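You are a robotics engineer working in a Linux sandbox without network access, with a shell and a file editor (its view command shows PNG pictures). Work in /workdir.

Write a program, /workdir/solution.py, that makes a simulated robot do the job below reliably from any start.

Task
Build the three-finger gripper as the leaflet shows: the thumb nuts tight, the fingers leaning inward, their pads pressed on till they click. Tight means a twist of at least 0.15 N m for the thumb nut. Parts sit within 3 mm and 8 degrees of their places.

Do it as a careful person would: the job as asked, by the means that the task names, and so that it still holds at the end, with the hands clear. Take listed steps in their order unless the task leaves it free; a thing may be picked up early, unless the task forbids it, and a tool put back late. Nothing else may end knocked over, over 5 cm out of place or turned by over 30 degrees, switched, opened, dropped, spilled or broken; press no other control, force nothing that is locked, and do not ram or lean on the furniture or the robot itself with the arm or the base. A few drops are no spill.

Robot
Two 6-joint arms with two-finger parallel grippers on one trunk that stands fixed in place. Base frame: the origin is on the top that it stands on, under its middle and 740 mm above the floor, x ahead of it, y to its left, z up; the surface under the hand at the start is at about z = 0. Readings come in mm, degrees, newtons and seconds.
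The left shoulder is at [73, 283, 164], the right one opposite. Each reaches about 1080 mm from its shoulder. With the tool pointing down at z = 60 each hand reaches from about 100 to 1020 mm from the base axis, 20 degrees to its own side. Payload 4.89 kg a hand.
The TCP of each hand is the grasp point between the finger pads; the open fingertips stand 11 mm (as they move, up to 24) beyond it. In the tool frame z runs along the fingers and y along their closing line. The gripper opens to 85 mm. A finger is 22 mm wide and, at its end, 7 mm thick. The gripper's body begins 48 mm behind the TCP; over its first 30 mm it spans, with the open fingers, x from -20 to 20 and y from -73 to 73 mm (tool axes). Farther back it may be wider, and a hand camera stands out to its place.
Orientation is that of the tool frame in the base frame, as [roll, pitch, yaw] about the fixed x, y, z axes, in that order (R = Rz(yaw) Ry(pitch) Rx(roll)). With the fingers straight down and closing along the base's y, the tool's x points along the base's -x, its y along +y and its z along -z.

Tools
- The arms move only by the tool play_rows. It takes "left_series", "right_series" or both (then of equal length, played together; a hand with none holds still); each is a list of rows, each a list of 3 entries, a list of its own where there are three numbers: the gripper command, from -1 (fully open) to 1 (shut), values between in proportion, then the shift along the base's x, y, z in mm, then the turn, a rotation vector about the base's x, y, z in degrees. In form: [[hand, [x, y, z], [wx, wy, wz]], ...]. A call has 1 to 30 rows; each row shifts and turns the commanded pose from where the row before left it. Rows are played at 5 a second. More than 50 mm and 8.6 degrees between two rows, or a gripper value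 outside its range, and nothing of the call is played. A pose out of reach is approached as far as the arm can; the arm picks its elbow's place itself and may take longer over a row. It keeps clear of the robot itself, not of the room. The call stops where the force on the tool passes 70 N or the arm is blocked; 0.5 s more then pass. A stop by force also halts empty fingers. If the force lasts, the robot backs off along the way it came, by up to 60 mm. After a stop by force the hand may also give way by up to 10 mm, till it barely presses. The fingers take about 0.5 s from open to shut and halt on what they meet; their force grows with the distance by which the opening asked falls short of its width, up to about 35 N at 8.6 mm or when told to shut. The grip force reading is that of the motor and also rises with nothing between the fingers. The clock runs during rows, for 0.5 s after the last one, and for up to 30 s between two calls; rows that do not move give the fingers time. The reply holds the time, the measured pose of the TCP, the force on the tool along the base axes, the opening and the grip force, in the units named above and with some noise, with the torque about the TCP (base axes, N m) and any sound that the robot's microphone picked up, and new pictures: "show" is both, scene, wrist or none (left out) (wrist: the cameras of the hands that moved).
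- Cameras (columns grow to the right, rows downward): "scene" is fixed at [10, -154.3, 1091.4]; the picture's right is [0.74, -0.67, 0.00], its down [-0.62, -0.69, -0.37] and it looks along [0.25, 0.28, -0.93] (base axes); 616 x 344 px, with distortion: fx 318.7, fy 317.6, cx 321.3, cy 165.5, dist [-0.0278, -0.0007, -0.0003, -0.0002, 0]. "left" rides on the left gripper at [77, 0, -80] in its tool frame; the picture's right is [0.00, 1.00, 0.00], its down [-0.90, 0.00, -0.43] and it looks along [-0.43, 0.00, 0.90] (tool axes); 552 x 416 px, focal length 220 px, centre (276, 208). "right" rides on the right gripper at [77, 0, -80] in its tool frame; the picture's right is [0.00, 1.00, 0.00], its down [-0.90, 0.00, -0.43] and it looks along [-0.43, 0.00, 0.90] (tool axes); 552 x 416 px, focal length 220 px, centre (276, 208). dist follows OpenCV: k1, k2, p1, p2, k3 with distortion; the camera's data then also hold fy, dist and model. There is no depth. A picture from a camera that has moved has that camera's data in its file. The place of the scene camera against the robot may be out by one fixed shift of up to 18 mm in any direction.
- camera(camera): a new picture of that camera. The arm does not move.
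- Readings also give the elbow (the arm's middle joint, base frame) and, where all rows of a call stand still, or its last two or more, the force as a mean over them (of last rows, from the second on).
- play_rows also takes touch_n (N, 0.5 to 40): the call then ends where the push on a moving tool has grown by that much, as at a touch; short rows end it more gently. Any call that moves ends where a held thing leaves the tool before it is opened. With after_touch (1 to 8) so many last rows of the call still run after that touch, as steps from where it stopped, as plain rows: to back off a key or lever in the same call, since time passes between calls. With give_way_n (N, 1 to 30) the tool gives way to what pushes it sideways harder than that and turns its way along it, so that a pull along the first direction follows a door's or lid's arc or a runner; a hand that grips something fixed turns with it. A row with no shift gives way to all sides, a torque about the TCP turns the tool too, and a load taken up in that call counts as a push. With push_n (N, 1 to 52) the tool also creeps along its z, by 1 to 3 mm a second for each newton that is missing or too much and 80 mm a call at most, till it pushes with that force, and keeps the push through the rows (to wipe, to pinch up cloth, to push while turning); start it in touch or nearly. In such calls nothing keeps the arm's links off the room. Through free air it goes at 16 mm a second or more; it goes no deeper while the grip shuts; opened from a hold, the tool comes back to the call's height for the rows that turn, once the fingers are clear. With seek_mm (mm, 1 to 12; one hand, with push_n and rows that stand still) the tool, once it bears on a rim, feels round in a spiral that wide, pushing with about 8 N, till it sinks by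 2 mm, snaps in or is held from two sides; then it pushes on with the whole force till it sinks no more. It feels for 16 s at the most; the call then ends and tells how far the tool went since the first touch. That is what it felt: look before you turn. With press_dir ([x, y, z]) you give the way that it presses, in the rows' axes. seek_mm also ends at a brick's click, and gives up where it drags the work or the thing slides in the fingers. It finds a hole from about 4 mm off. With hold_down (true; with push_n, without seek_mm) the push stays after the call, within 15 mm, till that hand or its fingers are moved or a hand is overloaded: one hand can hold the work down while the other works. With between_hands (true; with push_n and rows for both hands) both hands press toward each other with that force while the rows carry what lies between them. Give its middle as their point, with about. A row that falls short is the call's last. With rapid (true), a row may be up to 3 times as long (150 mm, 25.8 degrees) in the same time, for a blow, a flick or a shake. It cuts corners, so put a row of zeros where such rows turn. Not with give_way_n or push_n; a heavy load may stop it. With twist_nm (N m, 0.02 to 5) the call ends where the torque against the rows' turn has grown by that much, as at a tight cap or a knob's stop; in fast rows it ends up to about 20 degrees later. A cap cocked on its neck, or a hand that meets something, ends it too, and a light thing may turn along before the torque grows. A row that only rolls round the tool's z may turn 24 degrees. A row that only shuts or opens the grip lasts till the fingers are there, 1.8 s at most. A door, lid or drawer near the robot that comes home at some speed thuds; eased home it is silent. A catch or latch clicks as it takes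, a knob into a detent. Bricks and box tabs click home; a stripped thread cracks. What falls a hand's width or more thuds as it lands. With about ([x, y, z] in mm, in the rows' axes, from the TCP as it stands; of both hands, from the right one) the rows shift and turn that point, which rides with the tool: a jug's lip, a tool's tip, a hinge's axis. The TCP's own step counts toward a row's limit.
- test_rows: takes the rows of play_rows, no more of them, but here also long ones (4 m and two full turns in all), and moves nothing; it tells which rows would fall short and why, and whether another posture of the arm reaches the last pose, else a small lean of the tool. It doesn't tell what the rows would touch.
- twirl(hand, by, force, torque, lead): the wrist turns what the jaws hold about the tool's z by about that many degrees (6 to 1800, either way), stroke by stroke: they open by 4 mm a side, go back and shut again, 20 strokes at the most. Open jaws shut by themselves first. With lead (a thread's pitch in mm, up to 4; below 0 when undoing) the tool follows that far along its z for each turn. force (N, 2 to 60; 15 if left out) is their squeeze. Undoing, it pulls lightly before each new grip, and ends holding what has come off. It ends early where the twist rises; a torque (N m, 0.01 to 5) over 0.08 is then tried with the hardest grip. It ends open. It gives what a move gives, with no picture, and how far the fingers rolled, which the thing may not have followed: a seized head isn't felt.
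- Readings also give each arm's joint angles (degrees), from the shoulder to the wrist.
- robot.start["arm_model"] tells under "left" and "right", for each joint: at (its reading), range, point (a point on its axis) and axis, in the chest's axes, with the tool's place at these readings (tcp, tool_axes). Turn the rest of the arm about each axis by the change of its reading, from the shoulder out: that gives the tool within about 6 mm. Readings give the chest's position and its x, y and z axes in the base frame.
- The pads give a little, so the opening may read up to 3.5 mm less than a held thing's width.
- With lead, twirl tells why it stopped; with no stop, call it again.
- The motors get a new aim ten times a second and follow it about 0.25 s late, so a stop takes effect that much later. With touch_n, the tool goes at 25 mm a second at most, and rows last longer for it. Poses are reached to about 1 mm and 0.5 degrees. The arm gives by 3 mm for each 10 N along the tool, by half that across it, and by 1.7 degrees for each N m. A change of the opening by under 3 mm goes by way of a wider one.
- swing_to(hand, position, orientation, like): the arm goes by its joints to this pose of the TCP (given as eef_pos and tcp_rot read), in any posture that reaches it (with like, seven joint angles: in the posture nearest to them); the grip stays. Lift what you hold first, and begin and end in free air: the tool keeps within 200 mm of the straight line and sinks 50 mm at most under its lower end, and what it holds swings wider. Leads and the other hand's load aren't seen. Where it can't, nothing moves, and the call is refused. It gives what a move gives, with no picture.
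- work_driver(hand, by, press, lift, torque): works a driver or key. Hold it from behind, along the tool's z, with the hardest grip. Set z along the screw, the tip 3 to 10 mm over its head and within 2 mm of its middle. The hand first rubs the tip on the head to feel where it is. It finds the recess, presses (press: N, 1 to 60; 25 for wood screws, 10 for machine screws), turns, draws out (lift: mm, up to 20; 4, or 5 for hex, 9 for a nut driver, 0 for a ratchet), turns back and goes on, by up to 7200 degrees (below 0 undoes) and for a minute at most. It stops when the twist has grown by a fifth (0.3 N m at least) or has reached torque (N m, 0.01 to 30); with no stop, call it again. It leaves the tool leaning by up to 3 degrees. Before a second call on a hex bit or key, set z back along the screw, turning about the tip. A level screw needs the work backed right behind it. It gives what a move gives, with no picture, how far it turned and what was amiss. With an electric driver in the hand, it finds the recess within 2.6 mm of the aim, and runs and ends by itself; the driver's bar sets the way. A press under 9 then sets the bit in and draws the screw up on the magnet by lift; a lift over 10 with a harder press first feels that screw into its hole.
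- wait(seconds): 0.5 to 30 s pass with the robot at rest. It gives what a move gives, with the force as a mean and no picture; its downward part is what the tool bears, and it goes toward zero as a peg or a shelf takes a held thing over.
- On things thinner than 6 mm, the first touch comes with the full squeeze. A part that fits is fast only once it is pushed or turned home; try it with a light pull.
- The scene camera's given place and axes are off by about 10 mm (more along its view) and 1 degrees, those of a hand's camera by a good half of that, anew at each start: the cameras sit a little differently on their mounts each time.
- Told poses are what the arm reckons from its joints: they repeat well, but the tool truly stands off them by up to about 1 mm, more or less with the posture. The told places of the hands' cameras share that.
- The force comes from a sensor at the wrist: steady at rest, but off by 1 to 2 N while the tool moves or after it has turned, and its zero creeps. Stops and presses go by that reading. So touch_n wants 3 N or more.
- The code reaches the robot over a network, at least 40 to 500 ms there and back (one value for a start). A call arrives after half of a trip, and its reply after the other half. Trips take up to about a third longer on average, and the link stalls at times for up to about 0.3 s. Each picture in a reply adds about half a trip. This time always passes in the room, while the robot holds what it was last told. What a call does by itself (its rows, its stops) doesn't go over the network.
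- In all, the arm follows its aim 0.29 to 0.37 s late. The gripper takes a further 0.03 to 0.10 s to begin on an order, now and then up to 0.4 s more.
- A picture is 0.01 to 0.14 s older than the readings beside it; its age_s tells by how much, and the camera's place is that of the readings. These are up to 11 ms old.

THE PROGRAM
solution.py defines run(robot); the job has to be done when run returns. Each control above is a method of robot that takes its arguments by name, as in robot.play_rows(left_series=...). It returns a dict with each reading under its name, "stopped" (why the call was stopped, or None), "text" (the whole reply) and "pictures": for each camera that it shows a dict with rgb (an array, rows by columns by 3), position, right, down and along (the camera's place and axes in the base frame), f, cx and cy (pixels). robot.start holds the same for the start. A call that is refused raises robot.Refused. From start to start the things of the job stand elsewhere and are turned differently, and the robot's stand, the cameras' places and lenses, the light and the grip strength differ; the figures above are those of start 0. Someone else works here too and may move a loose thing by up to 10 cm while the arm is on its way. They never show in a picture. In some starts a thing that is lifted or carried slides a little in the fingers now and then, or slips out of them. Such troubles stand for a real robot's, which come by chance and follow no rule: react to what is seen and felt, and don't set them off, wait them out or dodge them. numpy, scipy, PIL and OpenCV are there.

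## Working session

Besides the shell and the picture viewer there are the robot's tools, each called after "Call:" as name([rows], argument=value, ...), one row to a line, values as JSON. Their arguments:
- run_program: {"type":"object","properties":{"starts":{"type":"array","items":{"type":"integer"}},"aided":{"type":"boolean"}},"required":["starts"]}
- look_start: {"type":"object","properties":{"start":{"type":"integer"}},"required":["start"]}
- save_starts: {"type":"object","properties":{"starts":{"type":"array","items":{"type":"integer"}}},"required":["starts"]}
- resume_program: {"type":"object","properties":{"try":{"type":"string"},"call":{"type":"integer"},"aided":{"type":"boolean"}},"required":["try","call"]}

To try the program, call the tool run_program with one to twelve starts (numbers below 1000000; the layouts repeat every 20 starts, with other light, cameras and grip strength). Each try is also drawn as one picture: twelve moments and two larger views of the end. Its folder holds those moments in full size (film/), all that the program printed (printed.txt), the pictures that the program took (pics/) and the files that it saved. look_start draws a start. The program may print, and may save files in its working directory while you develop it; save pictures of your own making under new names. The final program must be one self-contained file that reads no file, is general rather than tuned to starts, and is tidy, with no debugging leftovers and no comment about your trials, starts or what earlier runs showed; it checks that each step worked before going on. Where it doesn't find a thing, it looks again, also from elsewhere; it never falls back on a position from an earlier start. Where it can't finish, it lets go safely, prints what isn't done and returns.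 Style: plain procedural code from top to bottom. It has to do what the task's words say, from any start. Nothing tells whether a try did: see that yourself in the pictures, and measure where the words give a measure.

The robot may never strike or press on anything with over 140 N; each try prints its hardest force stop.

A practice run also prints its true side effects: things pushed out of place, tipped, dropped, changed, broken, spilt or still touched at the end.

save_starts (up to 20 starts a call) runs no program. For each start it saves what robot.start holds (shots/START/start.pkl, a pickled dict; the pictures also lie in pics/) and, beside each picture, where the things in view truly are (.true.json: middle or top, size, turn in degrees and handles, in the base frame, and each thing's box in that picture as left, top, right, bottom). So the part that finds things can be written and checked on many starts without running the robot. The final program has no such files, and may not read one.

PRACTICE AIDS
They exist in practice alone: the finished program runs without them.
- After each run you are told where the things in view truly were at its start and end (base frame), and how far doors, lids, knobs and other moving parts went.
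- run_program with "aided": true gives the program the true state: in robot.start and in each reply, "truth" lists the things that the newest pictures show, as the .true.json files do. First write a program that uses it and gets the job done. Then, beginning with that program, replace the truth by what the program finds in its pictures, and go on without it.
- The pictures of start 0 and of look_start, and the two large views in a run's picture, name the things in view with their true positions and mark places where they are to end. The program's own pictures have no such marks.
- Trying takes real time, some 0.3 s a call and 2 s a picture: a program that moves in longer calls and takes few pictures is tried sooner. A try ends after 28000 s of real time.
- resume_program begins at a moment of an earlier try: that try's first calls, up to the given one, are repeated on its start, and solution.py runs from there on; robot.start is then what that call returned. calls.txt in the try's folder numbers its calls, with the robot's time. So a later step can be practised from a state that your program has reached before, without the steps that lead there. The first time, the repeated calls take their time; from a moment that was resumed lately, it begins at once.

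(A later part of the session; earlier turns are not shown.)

```bash
cd /workdir && wc -l src/*.py dev/*.py && cat src/10_shapes.py src/20_fit.py
```

```text
   206 src/10_shapes.py
   134 src/20_fit.py
   188 src/30_colour.py
   243 src/40_move.py
   115 src/50_survey.py
    90 src/55_stray.py
   298 src/60_handle.py
   293 src/70_build.py
    50 dev/base.py
     9 dev/cv.py
    86 dev/debug.py
    12 dev/e1.py
    23 dev/e2.py
    45 dev/e3.py
    26 dev/e4.py
    19 dev/e5.py
    41 dev/e6.py
    27 dev/e7.py
    12 dev/ed.py
    14 dev/f1.py
    14 dev/f2.py
    36 dev/f3.py
    19 dev/g1.py
    16 dev/g2.py
   117 dev/geo.py
    11 dev/mk.py
     5 dev/mont.py
    11 dev/mp.py
    15 dev/names.py
    38 dev/off.py
    12 dev/pb.py
    15 dev/rad.py
     9 dev/sl.py
    23 dev/st.py
    10 dev/t1.py
    10 dev/t10.py
    10 dev/t11.py
    15 dev/t12.py
    14 dev/t13.py
    24 dev/t2.py
    17 dev/t3.py
     6 dev/t3b.py
    14 dev/t4.py
    20 dev/t5.py
     4 dev/t6.py
    12 dev/t7.py
    11 dev/t8.py
    13 dev/t9.py
    23 dev/vw.py
    26 dev/x1.py
    34 dev/x2.py
    15 dev/x3.py
    14 dev/x4.py
  2564 total
"""Builds the three-finger gripper in the leaflet's order.

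Lengths are in mm and angles in degrees. A pose is a 4 x 4 matrix. A part's own frame has
its origin in the middle of its foot and z up when it stands as it is fitted.
"""
import functools
import math

import cv2
import numpy as np
from scipy import ndimage
from scipy.spatial.transform import Rotation


# ---------------------------------------------------------------- poses

def shift(x=0.0, y=0.0, z=0.0):
    pose = np.eye(4)
    pose[:3, 3] = x, y, z
    return pose


def turn(x=0.0, y=0.0, z=0.0):
    pose = np.eye(4)
    pose[:3, :3] = cv2.Rodrigues(np.radians([x, y, z]))[0]
    return pose


def turn_of(pose):
    return Rotation.from_matrix(pose[:3, :3]).as_rotvec(degrees=True)


def inverse(pose):
    return np.linalg.inv(pose)


def apply(pose, points):
    return np.asarray(points, float) @ pose[:3, :3].T + pose[:3, 3]


def unit(vectors):
    return vectors / (np.linalg.norm(vectors, axis=-1, keepdims=True) + 1e-12)


def wrap(angle, period=360):
    return (angle + period / 2) % period - period / 2


def heading(pose):
    return math.degrees(math.atan2(pose[1, 0], pose[0, 0]))


def lean(pose):
    return math.degrees(math.acos(np.clip(pose[2, 2], -1, 1)))


def apart(a, b):
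    return math.hypot(a[0, 3] - b[0, 3], a[1, 3] - b[1, 3])


# ---------------------------------------------------------------- the kit

def rod(z0, z1, radius, top=None, x=0, angle=0, cut=False):
    """An upright cylinder or cone."""
    return dict(round=True, z=(z0, z1), size=np.array([radius, top or radius], float),
                pose=turn(z=angle) @ shift(x), cut=cut)


def block(z0, z1, foot, top=None, angle=0, cut=False):
    """A block between two rectangles, each given as (least x, greatest x, half width)."""
    return dict(round=False, z=(z0, z1), size=np.array([foot, top or foot], float),
                pose=turn(z=angle), cut=cut)


STUDS = (0, 120, 240)
SLOTS = (60, 180, 300)
SHAPES = {
    'housing': [rod(0, 52, 56), rod(12, 52, 22.5, cut=True)]
    + [block(40, 52, (15, 52, 8.5), angle=a, cut=True) for a in SLOTS]
    + [rod(52, 69, 2.4, x=44, angle=a) for a in STUDS],
    'liner': [rod(0, 27.7, 21.8), rod(0, 27.7, 18.6, cut=True)],
    'piston': [rod(0, 13.7, 18.2), rod(13.7, 28, 7.8), rod(28, 52, 4.9)],
    'cone': [rod(0, 2.7, 15.8), rod(2.7, 11.6, 15.8, 10), rod(11.6, 23.3, 10), rod(0, 23.3, 5.1, cut=True)],
    'jaw': [block(0, 11.7, (-16.6, 16.6, 7.8)), block(11.7, 31.6, (3.9, 15.3, 4.7))],
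    'plate': [rod(0, 5, 33), rod(5, 18.8, 14.4)]
    + [block(0, 5, (20, 44, 10.5), angle=a) for a in STUDS]
    + [rod(0, 5, 10.5, x=44, angle=a) for a in STUDS]
    + [rod(0, 5, 3.6, x=44, angle=a, cut=True) for a in STUDS] + [rod(0, 18.8, 11, cut=True)],
    'nut': [rod(0, 5.2, 6.6), rod(5.2, 17.8, 10.2), rod(0, 17.8, 2.8, cut=True)],
    'finger': [block(0, 17, (-10, 10, 9)), block(17, 23, (-10, 10, 7), (-10, 13.4, 7)),
               block(23, 36.6, (-10, 13.4, 7), (1.4, 21, 7)), block(36.6, 42.7, (1.4, 21, 7), (6.5, 21, 7)),
               rod(42.7, 51.3, 3.2, x=14)],
    'pad': [rod(0, 17.8, 8.3), rod(0, 10, 3.5, cut=True)],
}
ROUND = ('liner', 'piston', 'cone', 'nut', 'pad')
PERIOD = {'housing': 120, 'plate': 120, 'jaw': 360, 'finger': 360}
# The turns about x or y after which a part can lie or lean other than upright.
FALLEN = {'housing': [], 'liner': [(0, 90)], 'piston': [(0, 90), (0, 109)], 'cone': [(0, 106), (0, 180)],
          'jaw': [(90, 0), (-90, 0), (0, 90), (0, -90), (0, -136)], 'plate': [(0, -50), (0, 180)],
          'nut': [(0, 90), (0, 53), (0, 180)], 'pad': [(0, 90), (0, 180)],
          'finger': [(94, 0), (-94, 0), (0, 74), (0, -90), (0, -121)]}


def inside(kind, points):
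    solid = np.zeros(points.shape[:-1], bool)
    for piece in SHAPES[kind]:
        z0, z1 = piece['z']
        level = (points[..., 2] >= z0) & (points[..., 2] <= z1)
        x, y, z = apply(inverse(piece['pose']), points[level]).T
        foot, top = piece['size']
        size = foot + np.multiply.outer((z - z0) / (z1 - z0), top - foot)
        if piece['round']:
            level[level] = np.hypot(x, y) <= size
        else:
            level[level] = (x >= size[:, 0]) & (x <= size[:, 1]) & (abs(y) <= size[:, 2])
        solid[level] = not piece['cut']
    return solid


def line(a, b):
    """Points along a straight edge, each followed by the edge's direction."""
    count = max(2, int(np.linalg.norm(b - a) / 1.3))
    points = a + np.outer((np.arange(count) + 0.5) / count, b - a)
    return np.hstack([points, np.tile(unit(b - a), (count, 1))])


def solid_share(kind, edge):
    """How much of a tiny ring round each edge point lies within the part."""
    across = unit(np.cross(edge[:, 3:], [0.31, 0.47, 0.83]))
    angles = np.arange(24)[:, None, None] * np.pi / 12
    ring = across * np.cos(angles) + np.cross(edge[:, 3:], across) * np.sin(angles)
    return inside(kind, edge[:, :3] + 0.15 * ring).mean(0)


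@functools.cache
def creases(kind):
    edges = []
    for piece in SHAPES[kind]:
        corners = []
        for z, size in zip(piece['z'], piece['size']):
            if piece['round']:
                a = np.linspace(0, 2 * np.pi, max(12, int(4.8 * size)), endpoint=False)
                circle = np.c_[size * np.cos(a), size * np.sin(a), z + 0 * a] + piece['pose'][:3, 3]
                edges.append(np.c_[circle, -np.sin(a), np.cos(a), 0 * a])
            else:
                x0, x1, y = size
                corners.append(apply(piece['pose'], [[x0, -y, z], [x1, -y, z], [x1, y, z], [x0, y, z]]))
                edges += [line(corners[-1][i - 1], corners[-1][i]) for i in range(4)]
        edges += [line(a, b) for a, b in zip(*corners)]
    edge = np.vstack(edges)
    share = solid_share(kind, edge)
    return edge[(share > 0.05) & (share < 0.95) & (abs(share - 0.5) > 0.05)]


def outline(kind, eye):
    """The edges that an eye at this place in the part's frame sees."""
    flanks = [np.empty((0, 6))]
    for piece in SHAPES[kind]:
        (z0, z1), (foot, top), axis = piece['z'], piece['size'], piece['pose'][:3, 3]
        if not piece['round'] or piece['cut']:
            continue
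        x, y, z = eye - axis
        graze = (foot + (top - foot) * (z - z0) / (z1 - z0)) / (math.hypot(x, y) + 1e-9)
        for side in (-1, 1) if abs(graze) < 1 else ():
            a = math.atan2(y, x) + side * math.acos(graze)
            out = np.array([math.cos(a), math.sin(a), 0])
            flanks.append(line(axis + foot * out + [0, 0, z0], axis + top * out + [0, 0, z1]))
    flank = np.vstack(flanks)
    edge = np.vstack([creases(kind), flank[solid_share(kind, flank) < 0.8]])
    steps = np.r_[0.6:6:0.8, 6:70:2][:, None, None]
    return edge[~inside(kind, edge[:, :3] + steps * unit(eye - edge[:, :3])).any(0)]


def grain(kind):
    return {'housing': 2.5, 'plate': 1.6}.get(kind, 1.0)


@functools.cache
def skin(kind):
    """Points all over the part's surface, and the outward normals there."""
    step = grain(kind)
    low, high = creases(kind)[:, :3].min(0), creases(kind)[:, :3].max(0)
    axes = [np.arange(a - 2.5 * step, b + 3 * step, step) for a, b in zip(low, high)]
    grid = np.stack(np.meshgrid(*axes, indexing='ij'), -1)
    solid = inside(kind, grid)
    surface = solid & ~ndimage.binary_erosion(solid, np.ones((3, 3, 3)))
    slope = np.stack(np.gradient(ndimage.gaussian_filter(solid.astype(float), 0.7)), -1)
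    return grid[surface], -unit(slope[surface])


@functools.cache
def middle(kind):
    """The centre of mass."""
    low, high = creases(kind)[:, :3].min(0), creases(kind)[:, :3].max(0)
    grid = np.stack(np.meshgrid(*np.linspace(low, high, 40).T), -1)
    return grid[inside(kind, grid)].mean(0) * [kind in ('jaw', 'finger'), 0, 1]


@functools.cache
def rests(kind):
    """The poses in which the part can lie on a table, its middle over the origin; upright first."""
    poses = []
    for about_x, about_y in [(0, 0), *FALLEN[kind]]:
        pose = turn(about_x, about_y) @ shift(*-middle(kind))
        poses.append(shift(z=-apply(pose, creases(kind)[:, :3])[:, 2].min()) @ pose)
    return poses
# ---------------------------------------------------------------- fitting shapes to pictures

MOUNT = {}      # per hand: how the camera truly sits against its told place


def make_view(hand, picture, tool, opening):
    told = np.eye(4)
    told[:3] = np.c_[picture['right'], picture['down'], picture['along'], picture['position']]
    rgb = np.asarray(picture['rgb'])
    view = dict(hand=hand, told=told, tool=tool, opening=opening, rgb=rgb, f=picture['f'],
                centre=np.array([picture['cx'], picture['cy']]) - 0.5,
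                tone=cv2.GaussianBlur(16 * np.sqrt(rgb.astype(np.float32)), (0, 0), 0.7))
    view['free'] = in_sight(view)
    view['colours'] = sort_colours(view)
    return view


def nudge(x):
    return shift(*x[:3]) @ turn(*x[3:6])


def camera(view):
    return view['told'] @ MOUNT[view['hand']]


def project(view, points, eye=None):
    local = apply(inverse(camera(view) if eye is None else eye), points)
    return local[..., :2] / np.maximum(local[..., 2:], 1) * view['f'] + view['centre']


def on_plane(view, pixels, z):
    eye = camera(view)
    flat = (np.asarray(pixels, float) - view['centre']) / view['f']
    rays = flat @ eye[:3, :2].T + eye[:3, 2]
    return eye[:3, 3] + rays * (z - eye[2, 3]) / np.minimum(rays[..., 2:], -0.05)


def tip_reach(opening):
    """How far the fingertips stand beyond the TCP."""
    return math.sqrt(57.5 ** 2 - (opening / 2 - 5.5) ** 2) - 33


def in_sight(view):
    """The pixels that the hand's own fingers do not cover."""
    mask = np.ones(view['rgb'].shape[:2], np.uint8)
    gap, tip = view['opening'] / 2 - 1, tip_reach(view['opening']) + 1.5
    for side in (-1, 1):
        for depth, inner, outer, z0, z1 in ((12, gap, gap + 17, tip, tip - 42),
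                                            (21, gap + 4, gap + 36, tip - 36, tip - 60),
                                            (22, 0, 76, -48, -60), (21, gap + 4, 76, tip - 50, -60)):
            corners = [[x, side * y, z] for x in (-depth, depth) for y in (inner, outer) for z in (z0, z1)]
            pixels = project(view, apply(view['tool'], corners))
            cv2.fillConvexPoly(mask, cv2.convexHull(np.round(pixels).astype(np.int32)), 0)
    mask[:3] = mask[-3:] = mask[:, :3] = mask[:, -3:] = 0
    return mask


def sample(image, pixels, how=cv2.INTER_LINEAR):
    return cv2.remap(image, pixels.astype(np.float32), None, how)


def find_edges(view, kind, pose, reach, others=()):
    """For each visible edge point of the shape: the picture's edge within reach pixels of it."""
    eye = camera(view)[:3, 3]
    edge = outline(kind, apply(inverse(pose), eye))
    points = apply(pose, edge[:, :3])
    pixels = project(view, points)
    seen = sample(view['free'], pixels[None], cv2.INTER_NEAREST)[0] > 0
    rays = points + np.r_[1.5:70:1.5][:, None, None] * unit(eye - points)
    for other, place in others:
        seen &= ~inside(other, apply(inverse(place), rays)).any(0)
    if seen.sum() < 8:
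        return None
    edge, pixels = edge[seen], pixels[seen]
    along = project(view, apply(pose, edge[:, :3] + 0.1 * edge[:, 3:])) - pixels
    length = np.linalg.norm(along, axis=1)
    along = unit(along)
    normal = along[:, ::-1] * [1, -1]
    steps = np.arange(-reach - 1, reach + 1.01, 0.5)
    across = pixels[:, None] + normal[:, None] * steps[:, None]
    profile = sum(sample(view['tone'], across + k * along[:, None], cv2.INTER_CUBIC) for k in (-1, 0, 1)) / 3
    slope = np.linalg.norm(profile[:, 2:] - profile[:, :-2], axis=2)
    before, here, after, steps = slope[:, :-2], slope[:, 1:-1], slope[:, 2:], steps[2:-2]
    peaks = here * (here >= before) * (here >= after)
    best = np.arange(len(edge)), (peaks * np.exp(-(steps / reach) ** 2)).argmax(1)
    bend = np.minimum(before[best] - 2 * here[best] + after[best], -1e-6)
    offset = steps[best[1]] + 0.25 * np.clip((before[best] - after[best]) / bend, -1, 1)
    return dict(view=view, points=points[seen], normal=normal, offset=offset,
                found=pixels + normal * offset[:, None], length=length / length.max(),
                strength=np.clip((peaks[best] - 2) / 12, 0, 1))


def fit(group, views, slack, reaches=(4, 3, 2, 1.5), frame=None, others=(), mount_slack=(0,) * 6):
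    """Moves a rigid group of (kind, pose) onto the edges in the views.

    slack tells how far it may well be off along and about the axes of frame; others may hide it.
    With mount_slack the seat of the camera is corrected too. Gives the motion and the share of
    the edges that were found.
    """
    frame = shift(*group[0][1][:3, 3]) if frame is None else frame
    scale = np.r_[slack, mount_slack]
    free, x = np.flatnonzero(scale), np.zeros(12)
    seats, motion = dict(MOUNT), np.eye(4)

    def misses(x):
        change = frame @ nudge(x[:6]) @ inverse(motion @ frame)
        return np.concatenate([
            ((project(m['view'], apply(change, m['points']),
                      m['view']['told'] @ seats[m['view']['hand']] @ nudge(x[6:]))
              - m['found']) * m['normal']).sum(1) for m in matches])

    for reach in reaches:
        moved = [(kind, motion @ pose) for kind, pose in group]
        matches = [find_edges(view, *member, reach, moved[:i] + moved[i + 1:] + list(others))
                   for view in views for i, member in enumerate(moved)]
        matches = [m for m in matches if m]
        if not matches:
            return motion, 0.0
        strength = np.concatenate([m['strength'] for m in matches])
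        length = np.concatenate([m['length'] for m in matches])
        miss = misses(x)
        slopes = np.array([misses(x + 1e-3 * np.eye(12)[i]) - miss for i in free]).T / 1e-3
        step = np.zeros(len(free))
        for _ in range(10):
            weight = strength * length / (1 + ((miss + slopes @ step) / (0.3 * reach)) ** 2)
            system = slopes.T @ (slopes * weight[:, None]) + np.diag(scale[free] ** -2.0)
            step = -np.linalg.solve(system, slopes.T @ (weight * miss) + x[free] / scale[free] ** 2)
        x[free] += step
        motion = frame @ nudge(x[:6]) @ inverse(frame)
        MOUNT[views[0]['hand']] = seats[views[0]['hand']] @ nudge(x[6:])
    close = np.exp(-((miss + slopes @ step) / 1.2) ** 2)
    return motion, float(np.average(close * np.minimum(2 * strength, 1), weights=length))
```

```bash
cd /workdir && cat src/30_colour.py src/40_move.py
```

```text
# ---------------------------------------------------------------- finding parts on the table

TABLE, GREY, DULL, BLACK, BRASS, ORANGE, BLUE, HIDDEN = range(8)
# Per kind: its colour, and the one that shade, gloss or blur may turn that into.
PAINT = {'housing': (GREY, BLACK), 'piston': (GREY, BLACK), 'finger': (GREY, HIDDEN),
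         'cone': (BLACK, GREY), 'jaw': (BLACK, GREY), 'liner': (BRASS, BLACK),
         'nut': (BRASS, BLACK), 'pad': (ORANGE, BRASS), 'plate': (BLUE, BLACK)}
ON_TABLE = (4, 4, 0, 0, 0, 8)


def against_table(view):
    """Per pixel: brightness, redness and blueness (logarithmic) less those of the table nearby."""
    logs = np.log(cv2.GaussianBlur(view['rgb'].astype(np.float32), (0, 0), 0.7) + 12)
    tint = np.dstack([logs[..., 1], logs[..., 0] - logs[..., 1], logs[..., 2] - logs[..., 1]])
    coarse = cv2.resize(tint, None, fx=0.25, fy=0.25, interpolation=cv2.INTER_AREA)
    free = cv2.resize(view['free'], coarse.shape[1::-1], interpolation=cv2.INTER_NEAREST) > 0
    light, red, blue = coarse.transpose(2, 0, 1)
    green = free & (red < -0.08) & (red + blue < -0.18) & (abs(red - blue) < 0.35) & (light > 3.9)
    table = np.median(coarse[green if green.any() else free], axis=0) + 0 * coarse
    for spread, margin in ((25, 0.11), (14, 0.07), (8, 0.05)):
        off = coarse - table
        plain = (free & (np.hypot(off[..., 1], off[..., 2]) < margin) & (abs(off[..., 0]) < 5 * margin))
        plain = plain.astype(np.float32)
        table += (cv2.GaussianBlur(off * plain[..., None], (0, 0), spread)
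                  / (cv2.GaussianBlur(plain, (0, 0), spread)[..., None] + 0.02))
    return tint - cv2.resize(table, tint.shape[1::-1])


def sort_colours(view):
    light, red, blue = against_table(view).transpose(2, 0, 1)
    colours = np.full(light.shape, TABLE, np.uint8)
    colours[0.83 * red + 0.55 * blue > 0.11] = GREY
    colours[(colours == GREY) & (light < -0.15)] = DULL
    colours[light + 0.6 * np.clip(red - blue, -0.05, 0.1) < -0.56] = BLACK
    colours[(blue < -0.1) & (red - blue > 0.22)] = BRASS
    colours[red > 0.48] = ORANGE
    colours[(blue > 0.15) & (blue - red > 0.33)] = BLUE
    colours[view['free'] == 0] = HIDDEN
    return colours


def colours_for(view, paint):
    """Dull grey is bare metal in the shade, or else the gloss on blackened steel."""
    return np.where(view['colours'] == DULL, np.uint8(BLACK if paint == BLACK else GREY), view['colours'])


def overlap(view, kind, pose, search=0):
    """Lays the shape's shadow picture over the colours, shifted by up to search mm.

    Gives the pose that matches best, and how many pixels speak for and against it.
    """
    points, normals = skin(kind)
    points, normals = apply(pose, points), normals @ pose[:3, :3].T
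    eye = camera(view)
    depth = (points - eye[:3, 3]) @ eye[:3, 2]
    rays = unit(points - eye[:3, 3])
    mirrored = rays[:, 2] - 2 * (rays * normals).sum(1) * normals[:, 2]
    paint, shade = PAINT[kind]
    shows_paint = (mirrored > 0.2) | (paint != GREY)    # bare metal may mirror the table
    per_mm = view['f'] / max(depth.min(), 30)
    cell = max(1.0, 1.4 * grain(kind) * per_mm)
    rim, wander = max(3, round((16 if paint == BLACK else 7) * per_mm / cell)), round(search * per_mm / cell)
    cells = np.round(project(view, points) / cell).astype(int)
    corner = cells.min(0) - rim
    columns, rows = (cells - corner).T
    zones = np.zeros((rows.max() + rim + 1, columns.max() + rim + 1), np.uint8)
    order = np.argsort(-depth)
    zones[rows[order], columns[order]] = 1 + shows_paint[order]
    gap = cv2.distanceTransform((zones == 0).astype(np.uint8), cv2.DIST_L2, 3)
    grid = np.indices(np.add(zones.shape, 2 * wander)).transpose(1, 2, 0)[..., ::-1]
    colours = cv2.remap(colours_for(view, paint), ((grid + corner - wander) * cell).astype(np.float32), None,
                        cv2.INTER_NEAREST, borderValue=HIDDEN)

    def count(weights, zone):
        return cv2.matchTemplate(weights.astype(np.float32), zone.astype(np.float32), cv2.TM_CCORR)

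    wrong = ((colours != paint) & (colours != HIDDEN)) * np.where(colours == shade, 0.3, 1)
    pro = count(colours == paint, zones > 0)
    contra = count(wrong, zones == 2) + count(colours == paint, (gap > 1.5) & (gap <= rim))
    contra += count((colours != paint) & (colours != HIDDEN) & (colours != TABLE), 0.3 * (zones == 1))
    best = np.unravel_index((pro / (pro + contra + 5)).argmax(), pro.shape)
    centre = points[shows_paint].mean(0) if shows_paint.any() else points.mean(0)
    there = on_plane(view, project(view, centre) + cell * (np.array(best[::-1]) - wander), centre[2])
    return shift(*(there - centre)) @ pose, float(pro[best]), float(contra[best])


def view_worth(view, point):
    """How well a view shows a place; 0 where it does not."""
    ring = point + 14 * np.array([[1, 0, 0], [-1, 0, 0], [0, 1, 0], [0, -1, 0], [0, 0, 1.5]])
    ray = camera(view)[:3, 3] - point
    if not sample(view['free'], project(view, ring)[None], cv2.INTER_NEAREST).all():
        return 0.0
    return 100 * ray[2] ** 2 / np.linalg.norm(ray) ** 3


def best_views(views, point):
    rated = sorted(((view_worth(view, point), i) for i, view in enumerate(views)), reverse=True)
    return [views[i] for worth, i in rated[:3] if worth > 0.35 * rated[0][0]]


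def judge(kind, pose, views, reaches=(4, 2.5, 1.5)):
    """Refines a supposed part in the views; gives it with a score up to 1."""
    motion, share = fit([(kind, pose)], views, ON_TABLE, reaches)
    pro, contra = np.sum([overlap(view, kind, motion @ pose)[1:] for view in views], axis=0)
    return dict(kind=kind, pose=motion @ pose, score=math.sqrt(share) * pro / (pro + contra + 5))


def blobs(view):
    """Patches of a part's colour and size that lie on the table."""
    found = []
    for paint in (GREY, BLACK, BRASS, ORANGE, BLUE):
        mask = (colours_for(view, paint) == paint).astype(np.uint8)
        mask = cv2.morphologyEx(mask, cv2.MORPH_OPEN, np.ones((2, 2) if paint == BRASS else (3, 3)))
        number, labels, boxes, centres = cv2.connectedComponentsWithStats(mask)
        for i in range(1, number):
            x, y, width, height, pixels = boxes[i]
            point = on_plane(view, centres[i], 15)
            area = pixels * (apply(inverse(camera(view)), point)[2] / view['f']) ** 2
            window = np.s_[max(0, y - 5):y + height + 5, max(0, x - 5):x + width + 5]
            gap = cv2.distanceTransform((labels[window] != i).astype(np.uint8), cv2.DIST_L2, 3)
            around = view['colours'][window][(gap > 2) & (gap <= 5)]
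            worth = view_worth(view, point)
            if pixels >= 16 and 90 < area < 30000 and worth > 0.09 and np.mean(around == TABLE) > 0.35:
                found.append(dict(view=view, paint=paint, pixel=centres[i], point=point, area=area,
                                  worth=worth))
    return found


def identify(blob, views, kinds, ways, count):
    """The part that explains a blob best; ways picks from its resting poses, each tried at count yaws."""
    view, views, guesses = blob['view'], best_views(views, blob['point']), []
    for kind in kinds:
        least, most = {'housing': (4500, 30000), 'plate': (1500, 9000)}.get(kind, (0, 3500))
        if PAINT[kind][0] != blob['paint']:
            continue
        for rest in rests(kind)[ways] if least < blob['area'] < most else ():
            x, y, _ = on_plane(view, blob['pixel'], 0.7 * apply(rest, creases(kind)[:, :3])[:, 2].max())
            period = 1 if kind in ROUND and abs(rest[2, 2]) > 0.99 else PERIOD.get(kind, 360)
            tries = [overlap(view, kind, shift(x, y) @ turn(z=yaw) @ rest, 12)
                     for yaw in range(0, period, 15 if period == 360 else 10)]
            tries = sorted(((pro / (pro + contra + 5), pose) for pose, pro, contra in tries),
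                           key=lambda entry: -entry[0])
            guesses += [(match, kind, pose) for match, pose in tries[:12 if kind == 'housing' else count]]
    bar = max([0.3] + [match - 0.22 for match, _, _ in guesses])
    things = [judge(kind, pose, views) for match, kind, pose in guesses if match > bar]
    return sorted(things, key=belief)[-1:]


def belief(thing):
    return thing['score']


def covers(thing, blob):
    pixels = project(blob['view'], apply(thing['pose'], creases(thing['kind'])[:, :3]))
    hull = cv2.convexHull(pixels.astype(np.float32))
    return cv2.pointPolygonTest(hull, tuple(map(float, blob['pixel'])), True) > -2


def centre_of(thing):
    return apply(thing['pose'], middle(thing['kind']))


def detect(views, kinds=tuple(SHAPES), near=None, radius=0, known=()):
    """The parts that the views show besides the known ones, if asked only those near a place.

    Over the whole table, parts are taken to stand upright unless they clearly do not.
    """
    sure, doubt, count = (0.72, 0.08, 2) if near is None else (0.87, 0.005, 10)
    things = []
    for blob in sorted((blob for view in views for blob in blobs(view)),
                       key=lambda blob: -blob['worth'] - (blob['area'] > 4500)):
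        if near is not None and np.linalg.norm((blob['point'] - near)[:2]) > radius:
            continue
        if any(covers(thing, blob) for thing in [*known, *things] if thing['score'] > 0.55):
            continue
        guesses = identify(blob, views, kinds, slice(1), 5)
        if not guesses or belief(guesses[0]) < sure:
            fallen = identify(blob, views, kinds, slice(1, None), count)
            guesses += [dict(thing, score=belief(thing) - doubt) for thing in fallen]
        things += [thing for thing in guesses if belief(thing) > 0.36]
    kept = []
    for thing in sorted(things, key=lambda thing: -belief(thing) - (thing['kind'] == 'housing')):
        if all(np.linalg.norm((centre_of(thing) - centre_of(other))[:2])
               > {'housing': 62, 'plate': 36}.get(other['kind'], 17) for other in [*known, *kept]):
            kept.append(thing)
    return kept


# ---------------------------------------------------------------- what stands where

LOOSE = []      # the parts that lie about
HOUSING = np.eye(4)
BUILT = [('housing', np.eye(4))]    # all that is put together, with its pose in the housing's frame
CELL = 5
CELLS = np.stack(np.meshgrid(np.r_[-150:950:CELL], np.r_[-800:800:CELL], 0.0, indexing='ij'), -1)[:, :, 0]
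BARE = np.zeros(CELLS.shape[:2], bool)
STRANGE = []    # points on the things that are not of the kit, layer by layer


def distance(points, place):
    return np.linalg.norm((points - place)[..., :2], axis=-1)


def cells_of(points):
    cells = np.round((points[:, :2] - CELLS[0, 0, :2]) / CELL).astype(int)
    return tuple(np.clip(cells, 0, np.subtract(BARE.shape, 1)).T)


def assembly():
    return [(kind, HOUSING @ seat) for kind, seat in BUILT]


def map_table(views):
    """Notes where the table is bare but for the kit, and how high the other things may be."""
    taken = np.zeros_like(BARE)
    BARE[:] = False
    for view in views:
        colours = cv2.remap(view['colours'], project(view, CELLS).astype(np.float32), None,
                            cv2.INTER_NEAREST, borderValue=HIDDEN)
        taken[colours != HIDDEN] = BARE[colours == TABLE] = True
    for kind, pose in assembly()[:1] + [(thing['kind'], thing['pose']) for thing in LOOSE]:
        radius = np.linalg.norm(creases(kind)[:, :2], axis=1).max() + 6
        BARE[distance(CELLS, pose[:3, 3]) < radius] = True
    taken &= ~BARE
    wide = ndimage.binary_dilation(ndimage.distance_transform_edt(taken) * CELL > 45, np.ones((3, 3)), 11, taken)
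    heights = np.where(wide, 290, 50 * ndimage.binary_opening(taken & ~wide, np.ones((2, 2))))
    back = CELLS[ndimage.binary_erosion(BARE, iterations=8), 0].max(initial=0)
    board = ndimage.binary_opening(wide & (CELLS[..., 0] > 300) & (CELLS[..., 0] < back), np.ones((10, 70)))
    leaflet = ndimage.binary_dilation(board, np.ones((3, 3)), 5, wide)
    heights[leaflet] = np.minimum(50 + 2 * CELL * leaflet.cumsum(0), 290)[leaflet]     # it leans back
    STRANGE[:] = [CELLS[(heights > z) & ~ndimage.binary_erosion(heights > z)] + [0, 0, z] for z in range(5, 290, 20)]


def obstacles(hand, but=None):
    """Points on all that a hand may meet."""
    parts = assembly() + [(thing['kind'], thing['pose']) for thing in LOOSE if thing is not but]
    shoulder = arm_base(OTHER[hand]) + [52, 130 * SIDE[hand], 0]
    parked_arm = shoulder + [apply(turn(z=angle), [80, 0, 0]) for angle in range(0, 360, 10)]
    return np.vstack(STRANGE + [parked_arm + [0, 0, z] for z in range(-70, 400, 25)]
                     + [apply(pose, skin(kind)[0][::11]) for kind, pose in parts])


def hand_boxes(opening):
    """Opposite corners of the boxes that hold one half of the hand, in the tool's frame."""
    gap, tip = opening / 2, tip_reach(opening)
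    return np.array([[[-11, gap, tip - 7], [11, gap + 7.5, tip]],
                     [[-11, gap, tip - 36], [11, gap + 14, tip - 7]],
                     [[-20, gap, tip - 50], [20, gap + 33, tip - 36]],
                     [[-20, gap, -48], [20, 73, tip - 50]],
                     [[-20, -1, -78], [20, 73, -48]],
                     [[-40, -1, -290], [40, 42, -78]],
                     [[30, -1, -115], [100, 35, -68]]])


def clearance(pose, opening, cloud, load=0):
    """The gap between the hand and the cloud; a load takes up that radius round the fingertips."""
    local = apply(inverse(pose), cloud[(abs(cloud[:, :2] - pose[:2, 3]) < 320).all(1)])
    local = local[(abs(local[:, :2]) < 150).all(1)]
    local[:, 1] = abs(local[:, 1])
    gaps = [np.linalg.norm(local - [0, 0, tip_reach(opening)], axis=1) - load] if load else []
    for low, high in hand_boxes(opening):
        out = np.maximum(low - local, local - high)
        gaps.append(np.linalg.norm(np.maximum(out, 0), axis=1) + np.minimum(out.max(1), 0))
    return np.concatenate(gaps).min(initial=50)


def lowest(pose, opening):
    """The height of the hand's lowest corner."""
    low, high = hand_boxes(opening).transpose(1, 0, 2) * [pose[2, 0], -abs(pose[2, 1]), pose[2, 2]]
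    return pose[2, 3] + np.minimum(low, high).sum(1).min()


# ---------------------------------------------------------------- moving the hands

SIDE = {'left': 1, 'right': -1}
OTHER = {'left': 'right', 'right': 'left'}
DOWN = np.diag([-1.0, 1, -1, 1])    # fingers down, camera towards the robot
ARM = 800                           # upper arm and forearm, nearly straight
WRIST, WRIST_OFFSET = 242, 133      # the wrist's distance from the TCP and from the arm's plane
HIGH = 370                          # at this height a hand clears all that stands on the table
PARKED = {hand: shift(555, 480 * side, HIGH) @ DOWN for hand, side in SIDE.items()}     # upper arm upright
NOW = {}        # the robot and its latest readings
AIM = {}        # per hand: the commanded pose
HEARD = []      # the sounds since it was last cleared
GAP = {}        # per hand: the commanded opening


class Trouble(Exception):
    """A step did not go as it should."""


def call(control, **arguments):
    try:
        reply = getattr(NOW['robot'], control)(**arguments)
    except NOW['robot'].Refused as refusal:
        raise Trouble(f'{control} was refused: {refusal}') from refusal
    NOW.update(reply)
    HEARD.append(str(reply.get('heard', '')))


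def tool(hand):
    pose = shift(*NOW[hand + '_eef_pos'])
    pose[:3, :3] = Rotation.from_euler('xyz', NOW[hand + '_tcp_rot'], degrees=True).as_matrix()
    return pose


def arm_base(hand):
    return NOW['chest position'] + np.dot(NOW['arm_model'][hand]['point'][0], NOW['chest axes'])


def rows_along(hand, path, stride=45, swing=8.4):
    rows = []
    for here, there in zip([AIM[hand], *path], path):
        move, spin = there[:3, 3] - here[:3, 3], turn_of(there @ inverse(here))
        count = max(1, math.ceil(np.linalg.norm(move) / stride), math.ceil(np.linalg.norm(spin) / swing))
        rows += [[1 - GAP[hand] / 42.5, (move / count).round(4).tolist(), (spin / count).round(4).tolist()]] * count
    return rows


def miss(hand, pose):
    off = inverse(pose) @ tool(hand)
    return max(np.linalg.norm(off[:3, 3]), 2 * np.linalg.norm(turn_of(off)))


def play(hand, path, stride=45, swing=8.4, **options):
    """Moves a hand through the poses; tells whether it got to the last."""
    rows = rows_along(hand, [*path, path[-1]], stride, swing)
    for first in range(0, len(rows), 30):
        call('play_rows', **{hand + '_series': rows[first:first + 30]}, **options)
        if NOW['stopped']:
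            break
    AIM[hand] = tool(hand) if NOW['stopped'] or miss(hand, path[-1]) > 1 else path[-1]
    return not NOW['stopped'] and miss(hand, path[-1]) < 4


def move(hand, path, **options):
    """Moves a hand through the poses, and makes up for an arm that sprang as a load came off it."""
    if play(hand, path, **options):
        return
    if NOW['stopped'] or miss(hand, path[-1]) > 10 or not play(hand, path[-1:], **options):
        raise Trouble((NOW['stopped'] or f'the {hand} hand did not get to its aim').split(';')[0])


def settle(hand, pose):
    """Comes at a pose again and again until the hand stands right on it."""
    move(hand, [pose])
    for _ in range(5):
        off = tool(hand)[:3, 3] - pose[:3, 3]
        if math.hypot(*off[:2]) < 0.33:
            return
        AIM[hand] = shift(*0.5 * off) @ AIM[hand]
        move(hand, [shift(2.5, 0) @ pose, shift(0, 2.5) @ pose, pose])


def set_gap(hand, opening):
    GAP[hand] = opening
    play(hand, [AIM[hand]])
    return NOW[hand + '_grip_width']


def in_reach(hand, path):
    try:
        reply = NOW['robot'].test_rows(**{hand + '_series': rows_along(hand, path, 1000, 180)})
    except NOW['robot'].Refused:
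        return False
    return 'every row is in reach' in reply['text']


def arm_heading(hand, radius, bearing):
    return bearing + SIDE[hand] * math.degrees(math.asin(min(1, WRIST_OFFSET / radius)))


def posture(hand, pose):
    """The wrist's distance and bearing from the arm's base, its roll, and the tool's lean about two axes."""
    tilt = unit(np.cross([0, 0, -1], pose[:3, 2])) * lean(pose @ DOWN)
    x, y, _ = apply(pose, [0, 0, -WRIST]) - arm_base(hand)
    radius, bearing = math.hypot(x, y), math.degrees(math.atan2(y, x))
    ahead = arm_heading(hand, radius, bearing)
    roll = wrap(heading(turn(*-tilt) @ pose @ DOWN) - ahead)
    return np.array([radius, bearing, roll, *apply(turn(z=-ahead), tilt)[:2]])


def pose_at(hand, stance, height):
    """The tool's pose in that posture, drawn in as far as the arm's length demands."""
    radius, bearing, roll, sideways, inward = stance
    slope = turn(sideways, inward)
    out, down = 100 * unit(slope[[2, 0], 2])    # the link between forearm and wrist
    rise = height + WRIST * slope[2, 2] + down - arm_base(hand)[2]
    radius = min(radius, math.hypot(math.sqrt(ARM ** 2 - rise ** 2) + out, WRIST_OFFSET))
    pose = turn(z=arm_heading(hand, radius, bearing)) @ slope @ turn(z=roll) @ DOWN
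    x, y, _ = arm_base(hand) + apply(turn(z=bearing), [radius, 0, 0]) + WRIST * pose[:3, 2]
    return shift(x, y, height) @ pose


def handy(hand, pose):
    """Whether a pose is away from the joints' ends and keeps the forearm well off the table."""
    radius, _, roll, _, inward = posture(hand, pose)
    return 215 < radius < 890 and abs(roll) < 160 and inward > lean(pose @ DOWN) - 85


def route(hand, start, end, cloud=None, load=0):
    """Up, round the arm's base as low as the cloud allows, and down."""
    a, b = posture(hand, start), posture(hand, end)
    for height in np.r_[max(start[2, 3], end[2, 3], 95 + load):HIGH:25, HIGH]:
        if cloud is None or all(clearance(pose_at(hand, stance, height), 50, cloud, load) > 15
                                for stance in np.linspace(a, b, 24)):
            break
    corners = 2 + int(max(abs(a - b)[1:] / [16, 45, 25, 25]))
    return [pose_at(hand, stance, height) for stance in np.linspace(a, b, corners)] + [end]


def park(hand):
    if not np.allclose(AIM[hand], PARKED[hand], atol=5):
        move(hand, route(hand, AIM[hand], PARKED[hand]))


def make_room(hand):
    park(OTHER[hand])


def travel(hand, end, load=0):
    make_room(hand)
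    low = route(hand, AIM[hand], end, obstacles(hand), load)
    move(hand, low if in_reach(hand, low) else route(hand, AIM[hand], end))


def look(hand):
    call('play_rows', **{hand + '_series': rows_along(hand, [AIM[hand]])}, show='wrist')
    return make_view(hand, NOW['pictures'][hand], tool(hand), NOW[hand + '_grip_width'])
```

```bash
cd /workdir && cat src/50_survey.py src/55_stray.py
```

```text
# ---------------------------------------------------------------- looking for the kit

OUTLOOKS = ((330, 540, 90), (420, 440, 0), (420, 130, 0), (300, 280, -30), (220, 130, 60))


def survey(height=320, swing=0):
    """Pictures of the whole table from both hands."""
    views = []
    for hand, side in SIDE.items():
        make_room(hand)
        GAP[hand] = 85
        for x, y, yaw in OUTLOOKS:
            path = route(hand, AIM[hand], shift(x, side * y, height) @ turn(z=side * yaw + swing) @ DOWN)
            if in_reach(hand, path):
                move(hand, path)
                views.append(look(hand))
    return views


def look_around(hand, point, height, count=3):
    """Pictures of a place from sides as different as the arm can reach."""
    make_room(hand)
    cloud, poses = obstacles(hand), []
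    for rise, ahead in ((0, 30), (40, -40), (110, -80), (200, -80)):
        poses = [shift(*point[:2], height + rise) @ turn(z=yaw) @ shift(ahead) @ DOWN for yaw in range(0, 360, 30)]
        poses = [pose for pose in poses if handy(hand, pose) and abs(posture(hand, pose)[2]) < 135
                 and clearance(pose, 85, cloud) > 15 and in_reach(hand, route(hand, AIM[hand], pose))]
        if len(poses) > count:
            break
    poses.sort(key=lambda pose: posture(hand, pose)[2])
    views = []
    for i in np.unique(np.linspace(0, len(poses) - 1, count).round().astype(int)) if poses else ():
        travel(hand, poses[i])
        views.append(look(hand))
    return views


def calibrate(hand, thing):
    """Finds a part's pose and the camera's true seat together, from pictures taken all round."""
    kind, place = thing['kind'], thing['pose'][:3, 3]
    views = look_around(hand, place, 115)
    sightings = [seen for view in views for seen in detect([view], [kind], place, 130)]
    if len(views) < 3 or not sightings:
        return False
    moved = apart(sightings[-1]['pose'], thing['pose']) > 30
    thing['pose'][:] = (sightings[-1] if moved else max(sightings, key=belief))['pose']
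    motion, share = fit([(kind, thing['pose'])], views, (5, 5, 0, 0, 0, 5), (16, 12, 12, 8, 8, 6, 4, 3, 2, 1.5),
                        mount_slack=(5, 5, 5, 0.5, 0.5, 0.5))
    if moved or share < 0.6:
        MOUNT[hand] = np.eye(4)
        return False
    thing['pose'][:] = motion @ thing['pose']
    return True


def landmarks(hand, views):
    """The parts that a camera can be set right on: the housing, or else another large one."""
    yield from [dict(kind='housing', pose=HOUSING)] * 2
    own = [view for view in views if view['hand'] == hand]
    yield from sorted(detect(own, ['plate', 'liner', 'cone', 'piston'], known=fixed_things()), key=belief)[::-1][:4]


def find_kit():
    """Finds the housing, sets both cameras right, and then finds the loose parts."""
    LOOSE.clear()
    for swing in (0, 50, -50):
        views = survey(swing=swing)
        sightings = [thing for view in views for thing in detect([view], ['housing'])]
        if sightings:
            HOUSING[:] = max(sightings, key=belief)['pose']
            map_table(views)
            if all(any(calibrate(hand, thing) for thing in landmarks(hand, views)) for hand in reversed(SIDE)):
                list_parts(views)
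                return
    raise Trouble('the kit was not found')


def follow_housing(views):
    """The housing stands free and creeps as it is worked on. Tells whether it is still about there."""
    for reaches in ((6, 4, 2.5, 1.5), (20, 16, 12, 8, 6, 4, 2.5, 1.5)):
        motion, share = fit(assembly(), views, ON_TABLE, reaches)
        if share > 0.5:
            HOUSING[:] = motion @ HOUSING
            return True
    return False


def find_housing_again(hand):
    """Looks from high up for a housing that has been moved, with all that is built on it."""
    old, rough = HOUSING.copy(), []
    views = look_around(hand, old[:3, 3], 230, 2)
    for blob in [blob for view in views for blob in blobs(view)]:
        if blob['area'] > 1500 and blob['paint'] in (GREY, BLUE) and distance(blob['point'], old[:3, 3]) < 180:
            x, y, _ = on_plane(blob['view'], blob['pixel'], 52)
            for pose in [shift(x, y) @ turn(z=heading(old) + yaw) for yaw in range(-60, 60, 12)]:
                large = [(kind, pose @ seat) for kind, seat in BUILT if kind in ('housing', 'plate')]
                motion, share = fit(large, views, (15, 15, 0, 0, 0, 8), (12, 8, 6, 4, 2.5, 1.5))
                rough.append((share, motion @ pose))
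    best = 0.5
    for _, pose in sorted(rough, key=lambda entry: -entry[0])[:3]:
        for turned in [pose @ turn(z=angle) for angle in STUDS]:
            motion, share = fit([(kind, turned @ seat) for kind, seat in BUILT], views, ON_TABLE)
            if share > best + 0.005:
                best, HOUSING[:] = share, motion @ turned


def fixed_things():
    return [dict(kind=kind, pose=pose, score=1.0) for kind, pose in assembly()]


def list_parts(views):
    LOOSE[:] = detect(views, [kind for kind in SHAPES if kind != 'housing'], known=fixed_things())
    map_table(views)


# ---------------------------------------------------------------- finding a part that fell on the work

@functools.cache
def aspects(kind):
    """Directions all round the part, and for each its outline about its middle."""
    eyes = unit(np.random.default_rng(0).normal(size=(300, 3)))
    edges = [outline(kind, middle(kind) + 180 * eye) - [*middle(kind), 0, 0, 0] for eye in eyes]
    return eyes, np.array([edge[np.linspace(0, len(edge) - 1, 48).astype(int)] for edge in edges])


def stray_signs(view, kind):
    """Maps of the edges in eight directions, and of the part's colour, that the work does not explain."""
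    parts = assembly()
    on_edge, in_colour = np.zeros((2, *view['free'].shape), np.uint8)
    for i, (other, pose) in enumerate(parts):
        match = find_edges(view, other, pose, 1.5, parts[:i] + parts[i + 1:])
        for x, y in match['found'] if match else ():
            cv2.circle(on_edge, (round(x), round(y)), 2, 1, -1)
        for x, y in project(view, apply(pose, skin(other)[0])) if PAINT[other][0] == PAINT[kind][0] else ():
            cv2.circle(in_colour, (round(x), round(y)), 3, 1, -1)
    slope = np.stack(np.gradient(view['tone'], axis=(1, 0)), -1)
    angles = np.arange(8) * np.pi / 8
    across = np.linalg.norm(slope @ [-np.sin(angles), np.cos(angles)], axis=2)
    steepest = across.max(2, keepdims=True) + 1e-6
    edges = np.clip((steepest - 2) / 5, 0, 1) * (across / steepest) ** 6 * (1 - 0.7 * on_edge[..., None])
    edges = cv2.GaussianBlur(cv2.dilate(edges, np.ones((3, 3))), (0, 0), 1.5)
    colour = (colours_for(view, PAINT[kind][0]) == PAINT[kind][0]) * (1 - 0.5 * in_colour)
    signs = np.dstack([edges - 0.4 * np.roll(edges, 4, axis=2), colour]).astype(np.float32)
    signs[view['free'] == 0] = 0.2
    return signs


def stray_match(kind, turns, centres, view, signs):
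    """For many supposed poses at once: how well the view's signs bear each out, up to 1."""
    eyes, outlines = aspects(kind)
    edge = outlines[(np.einsum('nij,ni->nj', turns, camera(view)[:3, 3] - centres) @ eyes.T).argmax(1)]
    body = skin(kind)[0][::len(skin(kind)[0]) // 23] - middle(kind)
    pixels, ahead, spots = [project(view, points @ turns.transpose(0, 2, 1) + centres[:, None])
                            for points in (edge[..., :3], edge[..., :3] + edge[..., 3:], body)]
    direction = np.arctan2(*(ahead - pixels).T[::-1]) * 8 / np.pi
    shares = []
    for places, layer in ((pixels, direction.round().astype(int) % 8), (spots, 8)):
        columns, rows = np.clip(places.round(), 0, np.subtract(signs.shape[1::-1], 1)).astype(int).T
        shares.append(signs[rows, columns, layer].mean(0))
    return np.average(shares, axis=0, weights=(1, 0.3 if PAINT[kind][0] == GREY else 1))


def resting_height(kind, turns, centres):
    """How high the part's middle comes when it is lowered onto the work in each of these poses."""
    relief = np.zeros((160, 160))
    work = np.vstack([apply(pose, skin(other)[0]) for other, pose in assembly()])
    body = (skin(kind)[0][::len(skin(kind)[0]) // 97] - middle(kind)) @ turns.transpose(0, 2, 1)
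    under, over = [tuple(np.clip((points - HOUSING[:3, 3]).T[:2] / 2.5 + 80, 0, 159).astype(int))
                   for points in (work, body + centres[:, None])]
    np.maximum.at(relief, under, work[:, 2])
    return (ndimage.grey_closing(relief, 2)[over] - body.T[2]).max(0) + 1.5


def stray_guesses(kind, seat, views, signs):
    """The likeliest poses on and beside the work: many are drawn by lot, and the best are bettered."""
    lot, count = np.random.default_rng(0), 40000
    lying = Rotation.from_matrix(np.array(rests(kind))[lot.integers(len(rests(kind)), size=count), :3, :3])
    tipped = Rotation.from_rotvec(lot.normal(size=(count, 3)) * lot.choice([0, 0.3, 1], (count, 1)))
    turns = (Rotation.from_rotvec(np.outer(lot.uniform(0, 2 * np.pi, count), [0, 0, 1])) * tipped * lying).as_matrix()
    centres = HOUSING[:3, 3] + lot.normal(size=(count, 3)) * 38
    centres[:, 2] = resting_height(kind, turns, centres)
    turns[:50], centres[:50] = seat[:3, :3], apply(seat, middle(kind)) + np.outer(range(50), [0, 0, 1])
    for keep, spread in ((200, 4), (200, 3), (100, 3), (100, 2), (50, 2), (50, 1), (12, 0)):
        match = sum(stray_match(kind, turns, centres, *evidence) for evidence in zip(views, signs)).reshape(-1, 50)
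        best = (match.argmax(1) + 50 * np.arange(len(match)))[np.argsort(-match.max(1))[:keep]]
        change = lot.normal(size=(50 * keep, 6)) * spread * (np.arange(50 * keep) % 50)[:, None] ** 0.5 / 7
        turns = Rotation.from_rotvec(0.07 * change[:, 3:]).as_matrix() @ turns[best.repeat(50)]
        centres = centres[best.repeat(50)] + change[:, :3]
    return [shift(*centre) @ turn(*turn_of(axes)) @ shift(*-middle(kind))
            for axes, centre in zip(turns[::50], centres[::50])]


def find_stray(kind, seat, views):
    """The part of that kind that the views show lying anyhow on or against the work."""
    signs, things = [stray_signs(view, kind) for view in views], []
    for pose in stray_guesses(kind, seat, views, signs):
        motion, share = fit([(kind, pose)], views, (2, 2, 2, 6, 6, 6 * (kind not in ROUND)), (4, 2.5, 1.5),
                            frame=pose @ shift(*middle(kind)), others=assembly())
        pose = motion @ pose
        if kind in ROUND:
            pose = pose @ turn(z=math.degrees(math.atan2(-pose[2, 1], -pose[2, 0])))
        match = np.mean([stray_match(kind, pose[None, :3, :3], apply(pose, middle(kind))[None], *evidence)
                         for evidence in zip(views, signs)])
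        things.append(dict(kind=kind, pose=pose, score=math.sqrt(share) * match, astray=True))
    return max(things, key=lambda thing: thing['score'])
```

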